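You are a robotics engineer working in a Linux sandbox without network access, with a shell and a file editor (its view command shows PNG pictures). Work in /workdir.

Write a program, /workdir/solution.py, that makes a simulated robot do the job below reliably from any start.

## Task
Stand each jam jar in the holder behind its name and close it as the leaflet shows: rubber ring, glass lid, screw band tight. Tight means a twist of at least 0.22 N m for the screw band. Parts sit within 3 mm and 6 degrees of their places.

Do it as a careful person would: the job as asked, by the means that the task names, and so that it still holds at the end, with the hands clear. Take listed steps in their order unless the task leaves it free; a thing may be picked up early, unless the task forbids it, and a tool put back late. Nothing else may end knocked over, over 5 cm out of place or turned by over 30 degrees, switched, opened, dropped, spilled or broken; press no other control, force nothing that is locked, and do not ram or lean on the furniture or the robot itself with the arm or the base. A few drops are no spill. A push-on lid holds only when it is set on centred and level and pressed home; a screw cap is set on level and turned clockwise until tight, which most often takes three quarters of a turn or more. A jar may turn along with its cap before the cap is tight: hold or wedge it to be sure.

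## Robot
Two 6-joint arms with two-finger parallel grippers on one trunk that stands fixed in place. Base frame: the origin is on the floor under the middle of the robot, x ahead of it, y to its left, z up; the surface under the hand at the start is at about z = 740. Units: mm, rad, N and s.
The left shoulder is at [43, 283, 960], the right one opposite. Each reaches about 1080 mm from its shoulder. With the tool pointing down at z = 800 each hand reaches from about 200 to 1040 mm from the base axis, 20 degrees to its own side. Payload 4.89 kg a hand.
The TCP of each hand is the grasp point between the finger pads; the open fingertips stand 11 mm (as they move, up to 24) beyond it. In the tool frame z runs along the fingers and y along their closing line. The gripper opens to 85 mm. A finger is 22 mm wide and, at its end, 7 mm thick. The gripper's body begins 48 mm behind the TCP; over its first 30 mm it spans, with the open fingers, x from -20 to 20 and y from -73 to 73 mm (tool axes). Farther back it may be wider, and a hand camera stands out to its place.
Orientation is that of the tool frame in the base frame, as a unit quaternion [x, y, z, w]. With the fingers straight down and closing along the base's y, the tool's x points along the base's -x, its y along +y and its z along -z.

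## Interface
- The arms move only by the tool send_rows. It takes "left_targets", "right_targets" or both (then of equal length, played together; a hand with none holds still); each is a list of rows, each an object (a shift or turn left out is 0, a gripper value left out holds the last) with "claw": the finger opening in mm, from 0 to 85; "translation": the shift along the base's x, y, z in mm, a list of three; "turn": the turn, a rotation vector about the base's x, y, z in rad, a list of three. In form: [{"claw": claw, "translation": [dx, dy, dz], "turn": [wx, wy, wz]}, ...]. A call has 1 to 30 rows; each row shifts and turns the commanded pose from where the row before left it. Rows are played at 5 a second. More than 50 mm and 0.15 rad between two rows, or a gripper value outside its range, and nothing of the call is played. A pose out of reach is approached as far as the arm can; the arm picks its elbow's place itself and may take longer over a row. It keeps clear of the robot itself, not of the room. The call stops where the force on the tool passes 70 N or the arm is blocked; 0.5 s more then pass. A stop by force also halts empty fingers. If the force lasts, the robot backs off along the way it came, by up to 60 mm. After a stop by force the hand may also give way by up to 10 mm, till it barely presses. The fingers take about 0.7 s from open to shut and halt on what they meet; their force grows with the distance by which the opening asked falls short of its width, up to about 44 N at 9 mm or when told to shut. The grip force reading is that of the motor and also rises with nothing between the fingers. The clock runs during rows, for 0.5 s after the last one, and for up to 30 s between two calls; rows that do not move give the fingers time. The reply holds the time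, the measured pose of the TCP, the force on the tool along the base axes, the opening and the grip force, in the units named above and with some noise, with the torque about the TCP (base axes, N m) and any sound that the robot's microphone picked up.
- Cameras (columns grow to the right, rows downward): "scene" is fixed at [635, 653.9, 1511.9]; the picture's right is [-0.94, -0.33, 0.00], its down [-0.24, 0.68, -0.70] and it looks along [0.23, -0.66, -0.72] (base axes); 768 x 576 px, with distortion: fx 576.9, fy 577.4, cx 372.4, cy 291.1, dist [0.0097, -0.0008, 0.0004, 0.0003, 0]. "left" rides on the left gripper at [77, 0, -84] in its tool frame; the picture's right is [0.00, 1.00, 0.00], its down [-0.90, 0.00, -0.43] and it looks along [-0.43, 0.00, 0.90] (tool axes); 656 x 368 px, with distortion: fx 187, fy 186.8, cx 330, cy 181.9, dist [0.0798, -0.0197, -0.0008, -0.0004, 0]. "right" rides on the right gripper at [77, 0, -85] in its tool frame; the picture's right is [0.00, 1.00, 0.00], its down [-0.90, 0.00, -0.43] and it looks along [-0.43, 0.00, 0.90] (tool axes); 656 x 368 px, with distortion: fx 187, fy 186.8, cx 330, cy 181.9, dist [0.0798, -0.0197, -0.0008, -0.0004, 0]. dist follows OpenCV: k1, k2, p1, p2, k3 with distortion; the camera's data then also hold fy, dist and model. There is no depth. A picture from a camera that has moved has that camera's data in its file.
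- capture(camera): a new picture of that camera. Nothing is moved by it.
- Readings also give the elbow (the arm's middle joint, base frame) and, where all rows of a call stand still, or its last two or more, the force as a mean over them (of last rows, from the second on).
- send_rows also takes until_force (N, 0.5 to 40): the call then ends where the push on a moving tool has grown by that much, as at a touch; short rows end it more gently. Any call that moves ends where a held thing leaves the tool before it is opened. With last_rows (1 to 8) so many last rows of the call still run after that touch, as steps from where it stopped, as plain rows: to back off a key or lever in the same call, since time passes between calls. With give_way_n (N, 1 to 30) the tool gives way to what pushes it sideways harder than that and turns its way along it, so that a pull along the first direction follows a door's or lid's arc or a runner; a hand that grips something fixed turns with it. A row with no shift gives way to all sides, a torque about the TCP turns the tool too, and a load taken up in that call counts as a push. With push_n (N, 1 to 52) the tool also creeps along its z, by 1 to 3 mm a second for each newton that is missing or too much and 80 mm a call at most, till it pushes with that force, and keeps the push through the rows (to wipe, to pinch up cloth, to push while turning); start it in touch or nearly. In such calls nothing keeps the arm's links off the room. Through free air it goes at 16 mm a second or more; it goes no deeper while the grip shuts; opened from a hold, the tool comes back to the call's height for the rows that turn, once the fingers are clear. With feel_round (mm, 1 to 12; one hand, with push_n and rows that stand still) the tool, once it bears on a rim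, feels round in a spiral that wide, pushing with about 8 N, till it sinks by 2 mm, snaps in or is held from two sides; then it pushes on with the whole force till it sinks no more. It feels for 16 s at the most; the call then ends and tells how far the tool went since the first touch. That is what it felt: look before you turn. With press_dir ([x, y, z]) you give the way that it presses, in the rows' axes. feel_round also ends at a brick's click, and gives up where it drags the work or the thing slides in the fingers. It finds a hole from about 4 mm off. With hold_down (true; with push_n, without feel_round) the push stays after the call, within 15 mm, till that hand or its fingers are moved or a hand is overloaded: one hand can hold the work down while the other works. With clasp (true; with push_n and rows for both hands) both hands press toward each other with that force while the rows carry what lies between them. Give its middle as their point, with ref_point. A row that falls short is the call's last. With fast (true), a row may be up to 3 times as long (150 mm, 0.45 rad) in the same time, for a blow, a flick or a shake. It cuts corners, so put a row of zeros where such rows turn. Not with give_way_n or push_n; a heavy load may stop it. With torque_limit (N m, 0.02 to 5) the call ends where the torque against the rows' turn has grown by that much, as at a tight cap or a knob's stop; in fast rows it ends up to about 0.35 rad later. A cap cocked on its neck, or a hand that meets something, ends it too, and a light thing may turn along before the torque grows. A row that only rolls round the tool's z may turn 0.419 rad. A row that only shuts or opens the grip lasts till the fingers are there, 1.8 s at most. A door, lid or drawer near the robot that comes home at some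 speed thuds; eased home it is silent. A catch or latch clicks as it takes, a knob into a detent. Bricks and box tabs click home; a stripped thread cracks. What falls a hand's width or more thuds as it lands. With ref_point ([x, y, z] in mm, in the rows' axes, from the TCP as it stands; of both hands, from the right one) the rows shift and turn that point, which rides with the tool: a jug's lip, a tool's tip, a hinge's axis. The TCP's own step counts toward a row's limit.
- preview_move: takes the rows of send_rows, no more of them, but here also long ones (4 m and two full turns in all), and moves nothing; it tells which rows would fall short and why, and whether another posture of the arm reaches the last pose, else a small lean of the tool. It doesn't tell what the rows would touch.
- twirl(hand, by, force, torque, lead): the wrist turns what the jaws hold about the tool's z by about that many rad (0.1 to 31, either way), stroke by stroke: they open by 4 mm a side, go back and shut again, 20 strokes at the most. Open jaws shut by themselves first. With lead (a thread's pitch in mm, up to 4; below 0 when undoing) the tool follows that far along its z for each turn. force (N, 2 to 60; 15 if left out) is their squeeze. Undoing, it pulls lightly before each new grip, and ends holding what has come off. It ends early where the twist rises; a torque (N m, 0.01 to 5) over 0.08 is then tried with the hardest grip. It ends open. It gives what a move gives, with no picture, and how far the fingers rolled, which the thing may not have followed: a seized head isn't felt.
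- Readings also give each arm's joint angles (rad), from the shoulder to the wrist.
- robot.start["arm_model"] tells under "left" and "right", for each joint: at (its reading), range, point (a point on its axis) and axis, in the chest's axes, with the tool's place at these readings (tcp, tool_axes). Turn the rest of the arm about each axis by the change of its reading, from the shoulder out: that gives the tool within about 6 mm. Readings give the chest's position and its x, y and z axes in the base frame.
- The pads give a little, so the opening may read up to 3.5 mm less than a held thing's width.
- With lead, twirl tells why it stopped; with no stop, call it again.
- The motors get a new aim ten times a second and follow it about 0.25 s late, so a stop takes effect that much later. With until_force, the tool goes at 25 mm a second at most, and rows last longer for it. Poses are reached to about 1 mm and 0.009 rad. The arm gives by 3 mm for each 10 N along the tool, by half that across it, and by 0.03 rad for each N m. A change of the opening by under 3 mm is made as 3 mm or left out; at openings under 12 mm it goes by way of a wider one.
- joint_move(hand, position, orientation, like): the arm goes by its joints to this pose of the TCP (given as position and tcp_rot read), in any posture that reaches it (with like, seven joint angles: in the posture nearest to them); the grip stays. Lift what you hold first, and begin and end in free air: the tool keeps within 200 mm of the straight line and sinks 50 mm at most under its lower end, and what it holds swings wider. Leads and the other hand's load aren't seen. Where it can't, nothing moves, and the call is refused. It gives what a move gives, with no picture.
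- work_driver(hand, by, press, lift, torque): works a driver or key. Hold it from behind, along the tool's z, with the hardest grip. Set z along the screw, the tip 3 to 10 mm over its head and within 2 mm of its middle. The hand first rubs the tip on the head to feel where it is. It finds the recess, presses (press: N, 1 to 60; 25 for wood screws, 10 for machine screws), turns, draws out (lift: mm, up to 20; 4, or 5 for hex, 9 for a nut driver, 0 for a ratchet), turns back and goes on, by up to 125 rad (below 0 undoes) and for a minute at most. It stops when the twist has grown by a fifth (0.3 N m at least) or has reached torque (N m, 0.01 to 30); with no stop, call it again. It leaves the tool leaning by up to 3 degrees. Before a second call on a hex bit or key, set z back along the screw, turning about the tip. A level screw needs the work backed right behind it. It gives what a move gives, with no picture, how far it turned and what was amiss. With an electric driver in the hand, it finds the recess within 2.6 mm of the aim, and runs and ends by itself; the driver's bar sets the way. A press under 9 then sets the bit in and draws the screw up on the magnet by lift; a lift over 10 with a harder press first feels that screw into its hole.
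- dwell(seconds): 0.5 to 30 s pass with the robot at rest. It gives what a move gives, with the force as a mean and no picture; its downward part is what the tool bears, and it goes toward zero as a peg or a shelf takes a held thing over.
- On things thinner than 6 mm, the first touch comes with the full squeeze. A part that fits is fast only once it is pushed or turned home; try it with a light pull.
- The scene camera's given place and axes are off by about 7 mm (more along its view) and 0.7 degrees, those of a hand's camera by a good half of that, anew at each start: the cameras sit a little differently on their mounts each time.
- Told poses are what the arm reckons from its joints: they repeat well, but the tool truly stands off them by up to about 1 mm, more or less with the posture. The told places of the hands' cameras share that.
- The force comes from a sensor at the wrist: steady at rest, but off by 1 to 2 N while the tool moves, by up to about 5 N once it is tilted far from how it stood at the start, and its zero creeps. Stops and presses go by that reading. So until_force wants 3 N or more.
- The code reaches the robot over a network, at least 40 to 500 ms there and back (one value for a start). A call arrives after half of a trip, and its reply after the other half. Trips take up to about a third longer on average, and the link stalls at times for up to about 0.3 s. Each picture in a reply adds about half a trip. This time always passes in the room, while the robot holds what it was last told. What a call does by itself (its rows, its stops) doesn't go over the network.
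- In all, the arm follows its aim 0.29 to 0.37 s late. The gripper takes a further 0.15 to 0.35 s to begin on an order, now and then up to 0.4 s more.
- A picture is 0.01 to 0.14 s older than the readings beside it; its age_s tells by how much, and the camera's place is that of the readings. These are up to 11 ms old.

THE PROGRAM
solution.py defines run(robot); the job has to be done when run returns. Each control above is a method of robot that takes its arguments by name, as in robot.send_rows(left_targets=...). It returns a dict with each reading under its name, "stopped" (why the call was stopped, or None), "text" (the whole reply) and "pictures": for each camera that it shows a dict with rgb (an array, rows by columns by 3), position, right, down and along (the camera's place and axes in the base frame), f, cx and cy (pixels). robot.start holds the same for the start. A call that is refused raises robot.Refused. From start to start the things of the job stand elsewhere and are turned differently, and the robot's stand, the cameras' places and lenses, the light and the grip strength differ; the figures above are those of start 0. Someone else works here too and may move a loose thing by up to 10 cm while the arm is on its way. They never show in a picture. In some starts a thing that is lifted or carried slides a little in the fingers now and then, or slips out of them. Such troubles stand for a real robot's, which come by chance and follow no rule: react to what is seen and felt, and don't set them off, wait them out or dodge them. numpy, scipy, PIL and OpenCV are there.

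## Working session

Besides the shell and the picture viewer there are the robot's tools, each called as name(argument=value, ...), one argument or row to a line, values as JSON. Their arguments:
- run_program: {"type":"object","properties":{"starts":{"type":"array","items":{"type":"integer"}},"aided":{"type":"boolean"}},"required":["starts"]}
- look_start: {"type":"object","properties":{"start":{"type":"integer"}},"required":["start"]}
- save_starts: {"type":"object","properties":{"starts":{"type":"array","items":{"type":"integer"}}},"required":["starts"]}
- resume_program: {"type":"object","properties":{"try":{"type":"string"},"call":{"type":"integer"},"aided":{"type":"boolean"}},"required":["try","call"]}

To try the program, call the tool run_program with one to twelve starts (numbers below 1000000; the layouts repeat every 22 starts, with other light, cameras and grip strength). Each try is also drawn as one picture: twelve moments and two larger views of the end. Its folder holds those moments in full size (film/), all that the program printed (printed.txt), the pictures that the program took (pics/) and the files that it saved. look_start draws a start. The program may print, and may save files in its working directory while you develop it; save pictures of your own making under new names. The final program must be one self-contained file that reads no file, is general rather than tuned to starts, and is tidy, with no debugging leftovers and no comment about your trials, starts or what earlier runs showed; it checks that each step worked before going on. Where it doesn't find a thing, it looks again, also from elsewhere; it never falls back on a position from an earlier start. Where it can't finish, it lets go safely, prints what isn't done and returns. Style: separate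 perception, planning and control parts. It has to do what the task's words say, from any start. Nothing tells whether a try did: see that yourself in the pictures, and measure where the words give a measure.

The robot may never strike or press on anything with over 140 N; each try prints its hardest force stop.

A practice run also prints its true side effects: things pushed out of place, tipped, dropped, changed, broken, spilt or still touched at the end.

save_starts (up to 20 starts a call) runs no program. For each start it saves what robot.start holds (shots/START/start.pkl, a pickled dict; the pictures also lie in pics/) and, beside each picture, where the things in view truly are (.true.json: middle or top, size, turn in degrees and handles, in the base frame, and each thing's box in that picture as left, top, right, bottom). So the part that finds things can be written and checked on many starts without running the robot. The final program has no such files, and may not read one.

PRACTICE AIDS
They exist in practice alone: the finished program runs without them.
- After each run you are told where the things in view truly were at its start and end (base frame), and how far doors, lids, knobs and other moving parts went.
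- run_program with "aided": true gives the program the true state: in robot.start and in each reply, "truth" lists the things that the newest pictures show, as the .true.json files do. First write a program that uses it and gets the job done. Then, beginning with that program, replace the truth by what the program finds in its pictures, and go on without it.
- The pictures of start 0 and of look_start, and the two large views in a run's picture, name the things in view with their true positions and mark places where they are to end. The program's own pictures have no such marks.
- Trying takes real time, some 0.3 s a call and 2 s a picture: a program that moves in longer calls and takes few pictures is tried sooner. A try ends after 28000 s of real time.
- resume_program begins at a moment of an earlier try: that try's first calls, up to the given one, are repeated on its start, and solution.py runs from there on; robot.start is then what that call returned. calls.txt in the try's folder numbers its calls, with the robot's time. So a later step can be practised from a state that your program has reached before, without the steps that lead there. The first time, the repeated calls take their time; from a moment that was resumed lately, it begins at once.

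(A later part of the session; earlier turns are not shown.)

```bash
cd /workdir; ls; wc -l src/*.py; cat build.sh
```

```text
build.sh
cam0.py
devhook.py
dv.py
ed.py
exp1.py
exp2.py
exp3.py
exp4.py
exp5.py
exp6.py
exp7.py
ld.py
lg.sh
lib0.py
m.py
mounts.pkl
mounts2.pkl
pics
rp.py
runs
shots
solution.py
src
src_027
start0
t1.py
t10.py
t11.py
t12.py
t2.py
t20.py
t21.py
t22.py
t23.py
t24.py
t25.py
t26.py
t27.py
t28.py
t29.py
t3.py
t30.py
t4.py
t5.py
t6.py
t7.py
t8.py
t9.py
tm.py
trk.py
v
   48 src/00_head.py
  258 src/10_camera.py
  115 src/20_holder.py
  150 src/30_parts.py
  100 src/40_held.py
  151 src/50_plan.py
  175 src/60_arm.py
  426 src/70_job.py
 1423 total
#!/bin/bash
# build.sh [extra files]: concatenates src and extras into solution.py
cd /workdir; cat src/*.py "$@" > solution.py; python3 -c "import ast;ast.parse(open('solution.py').read())"
```

```bash
cd /workdir; cat src/00_head.py src/10_camera.py src/20_holder.py
```

```text
"""Stand four jam jars in their holder and close each with its ring, lid and band.

The holder is drawn towards the robot, where both hands reach all pockets from straight above,
is filled in the leaflet's order, and is pushed back to its place.
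Lengths are in mm, angles in rad, forces in N, all in the robot's base frame.
"""
import itertools
import math
from collections import Counter
from dataclasses import dataclass
from functools import cached_property

import cv2
import numpy as np
from scipy.optimize import least_squares, linear_sum_assignment
from scipy.spatial.transform import Rotation

# The table and the set
TABLE = 740.0
WORK_AREA = ((570, -660), (1130, 660))
MAT_TOP, MAT_SIZE = TABLE + 12, (185.5, 309.5)
HOLDER_TOP, HOLDER_SIZE, HOLDER_CORNER = TABLE + 30, (179.6, 169.6), 16.0
POCKETS = ((-30.0, -41.0), (-30.0, 41.0), (50.0, -41.0), (50.0, 41.0))
POCKET_WIDTH = 50.0
LABEL_SIZE, LABEL_OFFSET = (17.0, 62.3), 39.0
JAR_WIDTH, JAM_LEVEL, JAR_LIP = 48.0, 52.4, 62.3
LID_PLUG = 13.0         # radius of what goes into the jar's mouth
BAND_TOP = 825.0
FLAVOURS = {"apricot": (0.51, -0.63), "strawberry": (0.75, -0.06),  # logs of red and blue over green
            "gooseberry": (-0.10, -0.63), "plum": (0.25, 0.13)}
GLASS = (-0.09, -0.11)
RING_WALL = 7.0         # between the fingers, with one of them inside the ring

# The robot
SIDES = {"left": 1, "right": -1}
SHOULDER = (60.0, 420.0, 960.0)
ARM_SPAN, ARM_OFFSET, WRIST_LINK, HAND_LENGTH = 809.0, 134.0, 100.0, 242.0
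FINGER_WIDTH, CAMERA_OFFSET, FULLY_OPEN = 22.0, 77.0, 85.0
GAMMA = 2.2             # of the cameras' pictures

# The way of working
WORK_X = 685.0          # where the holder's middle stands while it is filled
CLEAR = BAND_TOP + 12   # nothing on the table reaches this height
STROKE = 2.0            # the wrist turns this far either way
TWIST = 0.35            # N m to which a band is tightened
TRIES = 6


# ================================================================ perception

def fingertip(opening):
    """How far the fingertips stand beyond the TCP at this opening."""
    return math.sqrt(57.0 ** 2 - (opening / 2 - 5.5) ** 2) - 32.6


def resample(image, pixels):
    flat = np.asarray(pixels, np.float32).reshape(-1, pixels.shape[-2], 2)
    out = cv2.remap(image, flat[..., 0], flat[..., 1], cv2.INTER_CUBIC, borderMode=cv2.BORDER_REPLICATE)
    return out.reshape(pixels.shape[:-1] + image.shape[2:])


class View:
    """A picture with its camera's pose. A hand camera is placed from the tool's pose and its mount."""

    def __init__(self, picture, tool=None, mount=None):
        self.tool = tool
        self.rgb = picture["rgb"].astype(np.float32)
        self.focal = np.array([picture["f"], picture.get("fy", picture["f"])])
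        self.middle = np.array([picture["cx"], picture["cy"]])
        self.dist = picture.get("dist", np.zeros(5))
        self.told = np.array([picture[k] for k in ("right", "down", "along")], float).T
        self.axes, self.origin = self.told, np.array(picture["position"], float)
        if tool is not None:
            given = np.r_[np.zeros(3), (self.origin - tool.position) @ self.told]
            self.seat(given if mount is None else mount)

    def seat(self, mount):
        """Apply a mount: the camera's turn and its place from the TCP, both in its told axes."""
        self.mount = np.array(mount)
        self.axes = self.told @ Rotation.from_rotvec(mount[:3]).as_matrix()
        self.origin = self.tool.position + self.told @ mount[3:]

    def project(self, points):
        q = (np.asarray(points, float) - self.origin) @ self.axes
        depth = np.maximum(q[..., 2], 1e-3)
        x, y = q[..., 0] / depth, q[..., 1] / depth
        r2 = np.minimum(x * x + y * y, 3.5)
        k1, k2, p1, p2, k3 = self.dist
        g = 1 + r2 * (k1 + r2 * (k2 + r2 * k3))
        lens = np.stack([x * g + 2 * p1 * x * y + p2 * (r2 + 2 * x * x),
                         y * g + p1 * (r2 + 2 * y * y) + 2 * p2 * x * y], -1)
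        return np.clip(lens * self.focal + self.middle, -1e4, 1e4)

    def sample(self, pixels):
        return np.clip(resample(self.rgb, pixels), 0, 255)

    @cached_property
    def edges(self):
        return np.dstack(edge_field(self.rgb, 1.0, 0.4))

    def colours(self, points):
        return self.sample(self.project(points))

    def sees(self, points):
        """Which points lie inside the picture and are not behind the gripper."""
        uv = self.project(points)
        rows, cols = self.rgb.shape[:2]
        seen = (uv > 4).all(-1) & (uv[..., 0] < cols - 5) & (uv[..., 1] < rows - 5)
        if self.tool is None:
            return seen
        eye = self.tool.local(self.origin)
        ray = self.tool.local(points) - eye
        half, tip = self.tool.opening / 2, fingertip(self.tool.opening)
        for plane in (12.0, 0.0, -12.0):
            along = (plane - eye[0]) / np.minimum(ray[..., 0], -1e-6)
            side, back = np.abs(eye[1] + along * ray[..., 1]), tip - eye[2] - along * ray[..., 2]
            inner = half - 2 - np.maximum(back - 36, 0) * max(half - 10, 0) / 34
            outer = np.where(back > 33, 85, half + 11 + 0.3 * back)
            seen &= ~((along < 1) & (((back > -2.5) & (side > inner) & (side < outer)) | (back > 68)))
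        return seen

    def plan(self, low, high, height, step):
        """The level plane at this height as a map (rows along x), its points and its valid part."""
        x, y = np.meshgrid(np.arange(low[0], high[0], step), np.arange(low[1], high[1], step),
                           indexing="ij")
        points = np.stack([x, y, np.full(x.shape, float(height))], -1)
        return self.colours(points), points, self.sees(points)


class Tool:
    """Pose and opening of a gripper."""

    def __init__(self, position, rotation, opening):
        self.position, self.rotation, self.opening = np.array(position, float), rotation, opening

    def local(self, points):
        return (np.asarray(points, float) - self.position) @ self.rotation.as_matrix()

    def world(self, points):
        return np.asarray(points, float) @ self.rotation.as_matrix().T + self.position


def turned(points, yaw):
    """Points turned about the vertical."""
    c, s = math.cos(yaw), math.sin(yaw)
    return np.asarray(points, float) @ np.array([[c, s, 0], [-s, c, 0], [0, 0, 1]])


def up(height):
    return np.array([0.0, 0.0, height])


def distance(a, b):
    """Distance as seen from above."""
    return math.hypot(a[0] - b[0], a[1] - b[1])


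def wrap(angle, period=2 * math.pi):
    return (angle + period / 2) % period - period / 2


class Outline:
    """Edges of a thing: points, tangents, and the side (1 left, -1 right, 0 either) that is bright."""

    def __init__(self, points, tangents, bright=0):
        self.points, self.tangents = np.asarray(points, float), np.asarray(tangents, float)
        self.bright = np.zeros(len(self.points)) + bright

    def __add__(self, other):
        return Outline(np.vstack([self.points, other.points]),
                       np.vstack([self.tangents, other.tangents]), np.r_[self.bright, other.bright])

    def only(self, keep):
        return Outline(self.points[keep], self.tangents[keep], self.bright[keep])

    def at(self, position, yaw=0.0):
        return Outline(turned(self.points, yaw) + position, turned(self.tangents, yaw), self.bright)

    def pitched(self, angle):
        turn = Rotation.from_euler("y", angle)
        return Outline(turn.apply(self.points), turn.apply(self.tangents), self.bright)

    @staticmethod
    def circle(radius, height=0.0, bright=0):
        a = np.linspace(0, 2 * math.pi, int(4 * radius), endpoint=False)
        return Outline(np.c_[radius * np.cos(a), radius * np.sin(a), 0 * a + height],
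                       np.c_[-np.sin(a), np.cos(a), 0 * a], bright)

    @staticmethod
    def line(start, end):
        start, end = np.array(start, float), np.array(end, float)
        length = np.linalg.norm(end - start)
        points = np.linspace(start, end, int(length / 1.5) + 1)
        return Outline(points, np.tile((end - start) / length, (len(points), 1)))

    @staticmethod
    def rectangle(middle, size, corner, bright=0, height=0.0):
        points, tangents = [], []
        for k in range(4):
            out, run = size[k % 2] / 2, size[1 - k % 2] / 2 - corner
            along = np.linspace(-run, run, int(run) + 1)
            side = np.c_[0 * along + out, along, 0 * along + height]
            points.append(turned(side, k * math.pi / 2) + [middle[0], middle[1], 0])
            tangents.append(turned(np.tile([0, 1, 0], (len(along), 1)), k * math.pi / 2))
        return Outline(np.vstack(points), np.vstack(tangents), bright)


def trace(view, outline, reach):
    """Look across each outline point, so many pixels either way, for the picture's edge.

    Returns the edge pixels, the unit normals in the picture, and weights (0 where none is found).
    """
    uv = view.project(outline.points)
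    along = view.project(outline.points + 0.5 * outline.tangents) - uv
    along /= np.linalg.norm(along, axis=1, keepdims=True) + 1e-9
    normal = np.c_[along[:, 1], -along[:, 0]]
    steps = np.arange(-reach - 1, reach + 1.01, 0.25)
    line = uv[:, None] + steps[None, :, None] * normal[:, None]
    profile = sum(view.sample(line + k * along[:, None]) for k in (-1, 0, 1)) / 3
    index, steps = np.arange(len(uv)), steps[4:-4]

    def crests(values):
        """The steepness along each profile where it peaks, and the exact place of the peak."""
        slope = values[:, 6:] - values[:, :-6]
        size = np.linalg.norm(slope, axis=2) * (slope.sum(2) * outline.bright[:, None] >= 0)
        before, top, after = size[:, :-2], size[:, 1:-1], size[:, 2:]
        place = steps + 0.125 * (before - after) / np.minimum(before - 2 * top + after, -1e-6)
        return top * ((top >= before) & (top > after)), place

    height, place = crests(profile)
    best = np.argmax(height * np.exp(-(steps / (1.2 * reach)) ** 2), axis=1)
    shift, contrast = place[index, best], height[index, best] / (profile.mean((1, 2)) + 30)
    height, place = crests(255 * (profile / 255) ** GAMMA)    # in linear light, blur does not shift an edge
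    height *= np.abs(place - shift[:, None]) < 1
    shift = np.where(height.any(1), place[index, height.argmax(1)], shift)
    found = (contrast > 0.06) & view.sees(outline.points)
    weight = np.sqrt(np.minimum(contrast / 0.4, 1)) * found
    return uv + np.where(found, shift, 0)[:, None] * normal, normal, weight


def misfit(view, points, edges):
    pixels, normal, weight = edges
    return ((view.project(points) - pixels) * normal).sum(1) * weight


def fit(view, shape, pose, reaches=(4, 2, 1.5)):
    """Refine pose so that the outline shape(pose) lies on the picture's edges.

    Returns the pose and the share of the outline's points that have an edge on them.
    """
    pose = np.array(pose, float)
    for reach in reaches:
        edges = trace(view, shape(pose), reach)
        if np.count_nonzero(edges[2]) < 12:
            return pose, 0.0
        step = least_squares(lambda d: np.r_[misfit(view, shape(pose + d).points, edges), 0.02 * d],
                             np.zeros(len(pose)), loss="cauchy", f_scale=reach / 4, max_nfev=15)
        pose = pose + step.x
    points = shape(pose).points
    close = (edges[2] > 0) & (np.abs(misfit(view, points, edges)) < 0.7 * edges[2])
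    return pose, close.sum() / max(view.sees(points).sum(), 0.5 * len(points))


def edge_field(image, valid, blur=0.7):
    """Direction of the edges in a map, as a doubled angle, with a length of at most 1."""
    smooth = cv2.GaussianBlur(image, (0, 0), blur)
    gx, gy = np.gradient(smooth, axis=0), np.gradient(smooth, axis=1)
    floor = (0.05 * (smooth.mean(2) + 30)) ** 2
    scale = valid / ((gx * gx + gy * gy).sum(2) + floor)
    return [cv2.GaussianBlur((part.sum(2) * scale).astype(np.float32), (0, 0), blur)
            for part in (gx * gx - gy * gy, 2 * gx * gy)]


def match(field, outline, step):
    """For each cell of a map, how well a level outline laid there agrees with the edges."""
    cells = np.round(outline.points[:, :2] / step).astype(int)
    half = np.abs(cells).max()
    tx, ty = outline.tangents[:, 0], outline.tangents[:, 1]
    score = 0
    for part, value in zip(field, (ty * ty - tx * tx, -2 * tx * ty)):
        kernel = np.zeros((2 * half + 1, 2 * half + 1), np.float32)
        np.add.at(kernel, tuple((cells + half).T), value / len(cells))
        score = score + cv2.filter2D(part, -1, kernel, borderType=cv2.BORDER_CONSTANT)
    return score


def agreement(view, outline, shifts=np.zeros((1, 3))):
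    """For each of these small shifts, how well the outline agrees with the picture's edges."""
    outline = outline.only(view.sees(outline.points))
    if len(outline.points) < 12:
        return np.zeros(len(shifts))
    du, dv = (view.project(outline.points + 0.5 * outline.tangents) - view.project(outline.points)).T
    wanted = np.c_[du * du - dv * dv, -2 * du * dv] / (du * du + dv * dv + 1e-9)[:, None]
    return (resample(view.edges, view.project(outline.points + shifts[:, None])) * wanted).sum(2).mean(1)


def grid(xs=(0,), ys=(0,), zs=(0,)):
    return np.stack(np.meshgrid(xs, ys, zs), -1).reshape(-1, 3).astype(float)


def peaks(score, points, least, apart):
    """The points at which a score map peaks, best first."""
    top = (score >= cv2.dilate(score, np.ones((apart, apart), np.uint8))) & (score > least)
    return points[top][np.argsort(-score[top])]


@dataclass
class Holder:
    """Pose of the holder: its x axis runs from the front row of pockets to the back row."""
    x: float
    y: float
    yaw: float

    def point(self, ahead, left, height=HOLDER_TOP):
        return turned([ahead, left, height], self.yaw) + [self.x, self.y, 0]

    def pocket(self, index, height=HOLDER_TOP):
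        return self.point(*POCKETS[index], height)


def holder_outline(filled=()):
    """Name labels and the rims of the empty pockets."""
    outline = Outline.rectangle((0, 0), HOLDER_SIZE, HOLDER_CORNER)
    for index, (ahead, left) in enumerate(POCKETS):
        outline += Outline.rectangle((ahead - LABEL_OFFSET, left), LABEL_SIZE, 2, -1)
        if index not in filled:
            outline += Outline.rectangle((ahead, left), (POCKET_WIDTH, POCKET_WIDTH), 2, -1)
    return outline


def holder_shape(view, holder, filled):
    """The holder's outline, less what its jars hide, as a function of (x, y, 100 * yaw[, rise])."""
    outline = holder_outline(filled)
    placed = outline.at([holder.x, holder.y, HOLDER_TOP], holder.yaw).points
    clear = np.ones(len(placed), bool)
    for index in filled:
        for height in np.linspace(HOLDER_TOP, BAND_TOP + 4, 6):
            part = (height - HOLDER_TOP) / (view.origin[2] - HOLDER_TOP)
            ray = turned(placed + part * (view.origin - placed) - holder.pocket(index), -holder.yaw)
            clear &= np.abs(ray[:, :2]).max(1) > JAR_WIDTH / 2 + 3
    outline = outline.only(clear)
    return lambda pose: outline.at([pose[0], pose[1], HOLDER_TOP + sum(pose[3:])], pose[2] / 100)


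def refine_holder(view, holder, filled, rough=False):
    """A rough fit also frees the height, which takes up most of a camera's mount error."""
    start = [holder.x, holder.y, 100 * holder.yaw] + [0.0] * rough
    pose, share = fit(view, holder_shape(view, holder, filled), start,
                      (5, 4, 2, 1.5) if rough else (3, 2, 1.5))
    return Holder(pose[0], pose[1], pose[2] / 100), share


def align_holder(view, holder):
    """Where the empty holder appears to a camera that may be off by a centimetre or two."""
    steps = np.arange(-18, 18.1, 1.5)
    shifts = grid(steps, steps)
    outline = holder_outline().at(holder.point(0, 0), holder.yaw)
    x, y, _ = holder.point(0, 0) + shifts[agreement(view, outline, shifts).argmax()]
    return refine_holder(view, Holder(x, y, holder.yaw), (), True)[0]


def find_holder(view, filled=()):
    """The holder anywhere in the picture, or None."""
    step = 2.5
    image, points, valid = view.plan(*WORK_AREA, HOLDER_TOP, step)
    field, outline, found = edge_field(image, valid), holder_outline(filled), []
    for yaw in np.radians(np.arange(-75, 76, 3)):
        score = match(field, outline.at([0, 0, 0], yaw), step)
        found += [(score.max(), Holder(*points.reshape(-1, 3)[score.argmax(), :2], yaw))]
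    found.sort(key=lambda item: -item[0])
    holder, share = max((refine_holder(view, guess, filled, True) for _, guess in found[:3]),
                        key=lambda item: item[1])
    return holder if share > 0.5 else None


def calibrate(views, holder):
    """The mount error of a hand camera, from pictures of the holder at several turns of the wrist.

    Returns it with the holder's pose and the worst share of matching edges among the pictures.
    """
    holders = [align_holder(view, holder) for view in views]
    shapes = [holder_shape(view, seen, ()) for view, seen in zip(views, holders)]
    poses = [fit(view, shape, [h.x, h.y, 100 * h.yaw, 0], (5, 4, 2))[0]
             for view, shape, h in zip(views, shapes, holders)]
    prior, scale = views[0].mount, np.r_[np.full(3, 0.01), np.ones(3)]

    def residuals(state, traced):
        for view in views:
            view.seat(prior + state[3:] * scale)
        return [misfit(view, shape(state[:3]).points, edges)
                for view, shape, edges in zip(views, shapes, traced)]

    state = np.r_[np.mean(poses, 0)[:3], np.zeros(6)]
    for reach in (2.5, 2, 1.5):
        traced = [trace(view, shape(pose), reach) for view, shape, pose in zip(views, shapes, poses)]
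        state = least_squares(lambda s: np.concatenate(residuals(s, traced) + [0.05 * s[3:]]), state,
                              loss="soft_l1" if reach > 2 else "cauchy", f_scale=reach / 4).x
        errors = residuals(state, traced)
        poses = [state[:3]] * len(views)
    share = min(np.mean(np.abs(error[edges[2] > 0]) < 0.7) if edges[2].any() else 0.0
                for error, edges in zip(errors, traced))
    return views[0].mount, Holder(state[0], state[1], state[2] / 100), share


def find_mat(view, sign):
    """Place and turn (x, y, yaw) of the parts' mat on this side, or None."""
    step = 4.0
    image, points, valid = view.plan(*WORK_AREA, MAT_TOP, step)
    field, top = edge_field(image, valid), Outline.rectangle((0, 0), MAT_SIZE, 10, -1)
    beside = sign * points[..., 1] > 100
    score, yaw = max(((match(field, top.at([0, 0, 0], yaw), step) * beside, yaw)
                      for yaw in np.radians(np.arange(-30, 31, 2))), key=lambda item: item[0].max())
    middle = points.reshape(-1, 3)[score.argmax()]
    sight = turned(view.origin - middle, -yaw) - top.points
    near = np.cross(sight, top.tangents)[:, 2] > 0
    outline = top.only(~near) + top.only(near).at(up(TABLE - MAT_TOP))
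    pose, share = fit(view, lambda p: outline.at([p[0], p[1], MAT_TOP + p[3]], p[2] / 100),
                      [middle[0], middle[1], 100 * yaw, 0], (8, 5, 3, 2))
    return np.array([pose[0], pose[1], pose[2] / 100]) if share > 0.45 else None
```

```bash
cd /workdir; cat src/30_parts.py src/40_held.py src/50_plan.py
```

```text
@dataclass(frozen=True)
class Kind:
    """A kind of part. Heights count from its underside (a lid's: of its disc)."""
    name: str
    side: str       # the hand on whose side it is laid out
    radius: float   # of its top face
    hole: float
    height: float   # of its top face
    width: float    # between the fingers
    pinch: float    # height of the fingertips when they take it
    rests: tuple    # heights on which it may lie, the usual one first
    seat: float     # height at which it belongs in the holder


JAR = Kind("jar", "left", 21.15, 13.55, 60.0, 48.0, 27.0, (MAT_TOP, TABLE), MAT_TOP)
RING = Kind("rubber ring", "left", 21.1, 16.6, 4.0, 42.2, -5.0,
            (MAT_TOP + 8, MAT_TOP, TABLE, HOLDER_TOP), JAR.seat + 60)
LID = Kind("glass lid", "right", 20.9, 0.0, 7.5, 42.2, 1.5,
           (MAT_TOP, MAT_TOP + 6, TABLE + 6, HOLDER_TOP + 6), JAR.seat + 64)
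BAND = Kind("screw band", "right", 23.55, 14.95, 20.7, 49.5, 5.0, (MAT_TOP, TABLE, HOLDER_TOP), JAR.seat + 53)
KINDS = (JAR, RING, LID, BAND)


@dataclass
class Part:
    kind: Kind
    position: np.ndarray
    share: float = 1.0
    yaw: float = 0.0

    @property
    def on_holder(self):
        return self.position[2] >= HOLDER_TOP


@dataclass
class Hold:
    """A part in the fingers: its underside from the TCP, and the hand's lean with which it is level."""
    kind: Kind
    offset: np.ndarray
    lean: float
    width: float


def facing(eye, radius, height):
    """The near and the far arc of a circle, as seen from the eye."""
    circle = Outline.circle(radius, height)
    near = circle.points[:, :2] @ eye[:2] > radius ** 2
    return circle.only(near), circle.only(~near)


def floor_arc(eye, radius, low, high):
    """What shows of a hole's lower edge through its upper one."""
    circle = Outline.circle(radius, low)
    through = circle.points + (eye - circle.points) * (high - low) / (eye[2] - low)
    return circle.only(np.hypot(through[:, 0], through[:, 1]) < radius)


def mouth_outline(eye):
    """The edge of the jam in a jar, and the mouth's lip where it shows apart from that or hides it."""
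    lip = Outline.circle(JAR.hole, JAR_LIP)
    behind = lip.points + (lip.points - eye) * (JAR_LIP - JAM_LEVEL) / (eye[2] - JAR_LIP)
    gap = np.hypot(behind[:, 0], behind[:, 1]) - JAR.hole
    return floor_arc(eye, JAR.hole, JAM_LEVEL, JAR_LIP) + lip.only((gap < 0) | (gap > 2.5))


def top_face(kind):
    outline = Outline.circle(kind.radius, kind.height)
    return outline + Outline.circle(kind.hole, kind.height) if kind.hole else outline


def part_outline(kind, eye, held=False):
    """The edges that a part shows to an eye, whose place is given from the part's underside."""
    if kind is JAR:
        return Outline.circle(kind.radius, kind.height) + mouth_outline(eye) + facing(eye, 20.6, 48)[0]
    if not held:
        return top_face(kind)
    if kind is LID:
        return top_face(kind) + Outline.circle(kind.radius) + facing(eye, LID_PLUG, 0)[1]
    return (facing(eye, kind.radius, kind.height)[1] + facing(eye, kind.width / 2, 0)[0]
            + facing(eye, kind.hole, kind.height)[0]
            + floor_arc(eye, kind.hole, 0 if kind is RING else kind.height - 8, kind.height))


def ring_colour(view, position, radius, height):
    return np.median(view.colours(Outline.circle(radius, height).points + position), axis=0) + 1


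def looks_like(view, kind, position):
    """Whether the colours of the top face and of its middle are those of this kind."""
    red, green, blue = face = ring_colour(view, position, 19.0, kind.height)
    core = ring_colour(view, position, 6.0, kind.height - 4)
    glare = face.min() > 215
    if kind is RING:
        return red > 1.35 * green and core[0] < 1.25 * core[1]
    if kind is BAND:
        return (glare or blue < 0.8 * green < 0.92 * red < 1.5 * green) and core.sum() < 0.75 * face.sum()
    glass = glare or (red < 1.08 * green and blue > 0.75 * green)
    plain = np.ptp(core / face) < 0.22 * np.max(core / face) and core.sum() > 0.8 * face.sum()
    return glass and (plain or kind is JAR)


def measure(view, kind, position, spread):
    """The part that lies within about spread of this position, at the same height."""
    outline = part_outline(kind, view.origin - position).at(position)
    steps = np.linspace(-spread, spread, 15)
    shifts = grid(steps, steps)
    start = shifts[agreement(view, outline, shifts).argmax()]
    shift, share = fit(view, lambda pose: outline.at([*pose, 0]), start[:2], (2, 1.5))
    return Part(kind, position + [*shift, 0], share)


def find_parts(view, kind, rests):
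    """All parts of this kind that the picture shows on these heights, the clearest first."""
    step, found = 1.5, []
    low = np.maximum(WORK_AREA[0], view.origin[:2] - [200, 300])
    high = np.minimum(WORK_AREA[1], view.origin[:2] + [300, 300])
    for rest in rests:
        image, points, valid = view.plan(low, high, rest + kind.height, step)
        score = match(edge_field(image, valid), top_face(kind), step)
        for peak in peaks(score, points, 0.2, 15)[:10]:
            part = measure(view, kind, peak - up(kind.height), 6 if kind is JAR else 2)
            if part.share > (0.55 if kind is JAR else 0.7) and looks_like(view, kind, part.position):
                found.append(part)
    found.sort(key=lambda part: -part.share - 0.15 * (part.position[2] == kind.rests[0]))
    return [part for index, part in enumerate(found)
            if all(distance(part.position, other.position) > 30 for other in found[:index])]


def jar_body(eye):
    """The level edges on the faces that a square jar turns to the eye, and its upright outer edges."""
    lines = []
    for quarter in range(4):
        yaw = quarter * math.pi / 2
        ahead, beside = turned(eye, -yaw)[:2]
        if ahead > 34:
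            lines += [Outline.line((24, -16, z), (24, 16, z)).at([0, 0, 0], yaw) for z in (3.5, 9, 20, 39.5)]
        else:
            lines.append(Outline.line((23, -16, 44), (23, 16, 44)).at([0, 0, 0], yaw))
    return sum(lines[1:], lines[0])


def jar_yaw(view, position):
    """The turn of a standing jar, up to quarter turns."""
    yaws = np.radians(np.arange(-45, 45, 2.0))
    scores = [agreement(view, jar_body(turned(view.origin - position, -yaw)).at(position, yaw),
                        grid((-0.7, 0, 0.7))).max() for yaw in yaws]
    return float(yaws[np.argmax(scores)])


def measure_closely(view, part):
    """A part's place and what it rests on, from a picture taken just above it; None if it has gone."""
    kind, options = part.kind, []
    for rest in (rest for rest in kind.rests if (rest >= HOLDER_TOP) == part.on_holder):
        sight = part.position + up(kind.height) - view.origin
        guess = part.position + sight * (rest - part.position[2]) / sight[2]
        options.append(measure(view, kind, guess, 6))
    best = max(options, key=lambda option: option.share)
    outline = part_outline(kind, view.origin - best.position)
    free, _ = fit(view, outline.at, best.position, (2, 1.5))
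    part = min(options, key=lambda option: abs(option.position[2] - free[2])
               - 2 * (option.position[2] == kind.rests[0]))
    if part.share < 0.6 or not looks_like(view, kind, part.position):
        return None
    if kind is JAR:
        part.yaw = jar_yaw(view, part.position)
    return part


def measure_hold(view, hold):
    """How the part sits in the fingers now, or None if the picture does not show it there."""
    yaw, tcp = yaw_of(view.tool.rotation), view.tool.position
    outline = part_outline(hold.kind, turned(view.origin - tcp, -yaw) - hold.offset, True)

    def shape(pose):
        return outline.pitched(math.radians(sum(pose[3:]))).at(hold.offset + pose[:3]).at(tcp, yaw)

    shifts = grid(np.arange(-9.0, 9.1), (0,), np.arange(-10.0, 3.1))
    starts = []
    for pitch in (0, -6, 6, -12, 12, -20, 20):
        score = agreement(view, shape([0, 0, 0, pitch]), turned(shifts, yaw))
        starts.append((score.max(), [*shifts[score.argmax()], pitch]))
    pose, share = max((fit(view, shape, start, (3, 2, 1.5)) for start in (np.zeros(3), starts[0][1][:3])),
                      key=lambda item: item[1] - 0.01 * np.linalg.norm(item[0]))
    tilted, tilted_share = fit(view, shape, max(starts, key=lambda item: item[0])[1], (2, 1.5))
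    if abs(tilted[3]) > 3 and tilted_share > share + 0.05:
        pose, share = tilted, tilted_share
    if share < (0.8 if hold.kind is LID else 0.6):
        return None
    pitch = math.radians(sum(pose[3:]))
    offset = Rotation.from_euler("y", -pitch).apply(hold.offset + pose[:3])
    return Hold(hold.kind, offset, hold.lean + pitch, hold.width)


def tint(colours):
    red, green, blue = np.median(np.reshape(colours, (-1, 3)), axis=0) + 4
    return np.log([red / green, blue / green])


def read_names(view, holder):
    """The flavour that each pocket's label stands for, by the labels' colours."""
    patch = grid((-7, -6, 6, 7), np.arange(-28.0, 29.0))
    tints = [tint(view.colours(turned(patch, holder.yaw) + holder.point(ahead - LABEL_OFFSET, left)))
             for ahead, left in POCKETS]
    cost = [[np.sum((seen - known) ** 2) for known in FLAVOURS.values()] for seen in tints]
    return [list(FLAVOURS)[index] for index in linear_sum_assignment(cost)[1]]


def read_jar(view, hold):
    """The flavour of the jar in the fingers, and whether its label faces the camera."""
    def front(heights):
        points = grid((-JAR_WIDTH / 2,), np.arange(-13.0, 13.5), heights) + hold.offset
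        return view.colours(turned(points, yaw_of(view.tool.rotation)) + view.tool.position)

    jam, label = front(np.arange(42.0, 46.5)), front(np.arange(23.0, 37.0))
    flavour = min(FLAVOURS, key=lambda name: np.linalg.norm(tint(jam) - FLAVOURS[name]))
    return flavour, bool(np.percentile(label[:, 2], 70) > 1.7 * np.median(jam[:, 2]) + 10)


def find_mouth(view, position):
    """The jar whose open mouth is near this position, whether or not it has its ring."""
    outline = mouth_outline(view.origin - position)
    shifts = grid(np.arange(-3, 3.1, 0.5), np.arange(-3, 3.1, 0.5))
    start = shifts[agreement(view, outline.at(position), shifts).argmax()]
    shift, share = fit(view, lambda pose: outline.at(position + [*pose, 0]), start[:2], (2, 1.5))
    return Part(JAR, position + [*shift, 0], share)


def has_ring(view, jar):
    """Whether rubber shows on this jar's rim. A rim that is white with glare tells nothing against it."""
    colours = view.colours(Outline.circle(19.0, JAR.height + RING.height).points + jar.position) + 4
    return np.percentile(colours[:, 0] / colours[:, 1], 88) > 1.3 or np.median(colours.min(1)) > 220


def find_top(view, middle, kind, flavour):
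    """The topmost part in a pocket: of this kind, or one below if that has gone. None if none is seen."""
    core = tint(view.colours(Outline.circle(6.0).points + [*middle, RING.seat]))
    if kind in (LID, BAND) and np.linalg.norm(core - GLASS) < np.linalg.norm(core - FLAVOURS[flavour]):
        top = max((measure(view, kind, np.r_[middle, kind.seat + rise], 3)
                   for rise in ((0, 1.5, 3, 4.5) if kind is BAND else (0,))), key=lambda part: part.share)
    else:
        top = find_mouth(view, np.r_[middle, JAR.seat])
        if kind is not JAR and has_ring(view, top):
            top.kind = RING
    return top if top.share > 0.5 and distance(top.position, middle) < 4 else None


def pocket_is_empty(view, holder, index):
    rim = Outline.rectangle((0, 0), (POCKET_WIDTH, POCKET_WIDTH), 2, -1).at(holder.pocket(index), holder.yaw)
    return fit(view, lambda shift: rim.at([*shift, 0]), (0, 0), (2, 1.5))[1] > 0.7
# ================================================================== planning

def hand_rotation(yaw=0.0, lean=0.0):
    """Fingers down and closing along y, leaned outwards about that line, then turned by yaw."""
    return Rotation.from_euler("ZY", [yaw, math.pi - lean])


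def yaw_of(rotation):
    closing = rotation.apply([0, 1, 0])
    return math.atan2(-closing[0], closing[1])


def straight_rows(shift, start, end, step):
    """Rows for a straight move that starts and ends softly and never winds the wrist past its back."""
    yaws = yaw_of(start), yaw_of(end)
    first, last = (Rotation.from_euler("z", -yaw) * r for yaw, r in zip(yaws, (start, end)))
    tilt, sweep = (last * first.inv()).as_rotvec(), yaws[1] - yaws[0]
    count = math.ceil(max(np.linalg.norm(shift) / step, (np.linalg.norm(tilt) + abs(sweep)) / 0.14, 1))
    marks = np.r_[0, (np.arange(count) + 0.5) / count, 1] if count > 1 else np.array([0.0, 1.0])
    poses = [Rotation.from_euler("z", yaws[0] + mark * sweep) * Rotation.from_rotvec(mark * tilt) * first
             for mark in marks]
    return [{"translation": (shift * part).tolist(), "turn": (after * before.inv()).as_rotvec().tolist()}
            for part, before, after in zip(np.diff(marks), poses, poses[1:])]


def in_reach(side, position, rotation):
    """Whether the arm gets there with its elbow still a little bent."""
    sign = SIDES[side]
    z = rotation.apply([0, 0, 1])
    wrist = np.asarray(position) - HAND_LENGTH * z - [SHOULDER[0], sign * SHOULDER[1], SHOULDER[2]]
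    swing = math.atan2(wrist[1], wrist[0]) + sign * math.asin(ARM_OFFSET / math.hypot(*wrist[:2]))
    across = np.array([-math.sin(swing), math.cos(swing), 0])
    link = np.cross(z, across)
    span = wrist - WRIST_LINK * link / np.linalg.norm(link)
    return np.linalg.norm(span - across * (span @ across)) < ARM_SPAN


def least_lean(side, positions, yaw=0.0, most=40):
    """The smallest lean with which all these positions are in reach, or None."""
    for degrees in range(most + 1):
        rotation = hand_rotation(yaw, math.radians(degrees))
        if all(in_reach(side, position, rotation) for position in positions):
            return math.radians(degrees)
    return None


def tip_drop(opening, lean=0.0):
    """How far the lowest corner of a finger lies below the TCP."""
    return fingertip(opening) * math.cos(lean) + FINGER_WIDTH / 2 * abs(math.sin(lean))


def reachable(side, position, rotation):
    """This position, or the nearest one towards the shoulder that the arm reaches."""
    position = np.array(position, float)
    inwards = np.array([SHOULDER[0], SIDES[side] * SHOULDER[1], position[2]]) - position
    while not in_reach(side, position, rotation):
        position += 0.005 * inwards
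    return position


def box_distance(points, size, corner=0.0):
    """Distance of points from a rounded rectangle about the origin, below 0 inside it."""
    beyond = np.abs(np.asarray(points)[..., :2]) - (np.array(size) / 2 - corner)
    return np.linalg.norm(np.maximum(beyond, 0), axis=-1) + np.minimum(beyond.max(-1), 0) - corner


@dataclass
class Grasp:
    position: np.ndarray
    yaw: float
    lean: float
    opening: float
    width: float
    merit: float


def plan_grasps(side, part, neighbours):
    """The ways to take a part, best first: within reach, upright, with room for the fingers.

    A ring that lies flat leaves no room for the fingers to reach below it, and is taken by its wall.
    """
    kind, grasps, usual = part.kind, [], part.position[2] == part.kind.rests[0]
    yaws = part.yaw + np.radians([0, 90, -90] if kind is JAR else range(-90, 91, 15))
    tips = part.position[2] + (kind.pinch if usual else max(kind.pinch, 0.3))
    if kind is RING and not usual:
        width, ways = RING_WALL, [(-kind.hole, 24), (kind.hole, 24)]
    else:
        width, ways = kind.width, [(0, kind.width + 14), (0, kind.width + 8)]
    for yaw, (aside, opening) in itertools.product(yaws[np.abs(yaws) < STROKE + 0.3], ways):
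        tcp = np.r_[part.position[:2], tips + fingertip(width)] + turned([0, aside, 0], yaw)
        lean = least_lean(side, [tcp, tcp + up(CLEAR - min(tips, part.position[2]))], yaw, 25)
        if lean is None:
            continue
        room = min([box_distance(turned(other.position - tcp, -yaw), (FINGER_WIDTH, opening + 22))
                    - 0.55 * other.kind.width for other in neighbours], default=99)
        tcp[2] = tips + tip_drop(width, lean)
        tcp -= turned([(tcp[2] - part.position[2] - kind.height * 0.6) * math.tan(lean), 0, 0], yaw)
        merit = min(room, 8) + 0.3 * (opening - width) - 20 * lean - abs(yaw)
        grasps.append(Grasp(tcp, yaw, lean, opening, width, merit))
    return sorted(grasps, key=lambda grasp: -grasp.merit)


def slide_clearance(start, end, mats):
    """The least gap between the holder and the mats on a straight slide between poses (x, y, yaw)."""
    corners = grid((-0.5, 0.5), (-0.5, 0.5))
    rounded = corners * [HOLDER_SIZE[0] - 2 * HOLDER_CORNER, HOLDER_SIZE[1] - 2 * HOLDER_CORNER, 0]
    gap = 99.0
    for (x, y, yaw), (mat_x, mat_y, mat_yaw) in itertools.product(np.linspace(start, end, 16), mats):
        apart = np.array([x - mat_x, y - mat_y, 0])
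        own = box_distance(turned(turned(rounded, yaw) + apart, -mat_yaw), MAT_SIZE, 8) - HOLDER_CORNER
        other = box_distance(turned(turned(corners * [*MAT_SIZE, 0], mat_yaw) - apart, -yaw),
                             HOLDER_SIZE, HOLDER_CORNER) + 3
        gap = min(gap, own.min(), other.min())
    return gap


def plan_draw(holder, mats):
    """Two poses by which the holder comes to the work place: a small step aside, then straight."""
    def merit(path):
        aside, end = path
        return min(slide_clearance(aside, end, mats), 9) - 0.04 * abs(end[1]) - 0.1 * abs(aside[1] - holder.y)

    return max(((np.array([holder.x, holder.y + step, holder.yaw]), np.array([WORK_X, y, holder.yaw]))
                for step in range(-12, 13, 3) for y in range(-60, 61, 15)), key=merit)


def plan_return(holder, home, mats):
    """The next push towards home: its direction against the holder's axis, and the pose it ends in."""
    here = np.array([holder.x, holder.y, holder.yaw])

    def push_from(start):
        options = []
        for short, step in itertools.product((0, 10, 20), range(-16, 17, 4)):
            end = np.array([home.x - short, home.y + step, holder.yaw + np.clip(home.yaw - holder.yaw, -0.5, 0.5)])
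            heading = math.atan2(end[1] - start[1], max(end[0] - start[0], 1))
            slant = max(abs(heading - start[2]), abs(heading - end[2]))
            options.append((min(slide_clearance(start, end, mats), 8) - 0.15 * math.hypot(short, step)
                            - 100 * max(slant - 0.25, 0), end))
        return max(options, key=lambda option: option[0])

    merit, end = push_from(here)
    if merit < 0:
        starts = [here + [0, step, 0] for step in range(-180, 181, 15) if step]
        starts = [start for start in starts if slide_clearance(here, start, mats) > 2]
        merits = [push_from(start)[0] - 0.01 * distance(start, here) for start in starts]
        if starts and max(merits) > merit + 3:
            start = starts[int(np.argmax(merits))]
            return math.copysign(math.pi / 2, start[1] - here[1]), start
    return 0.0, end
```

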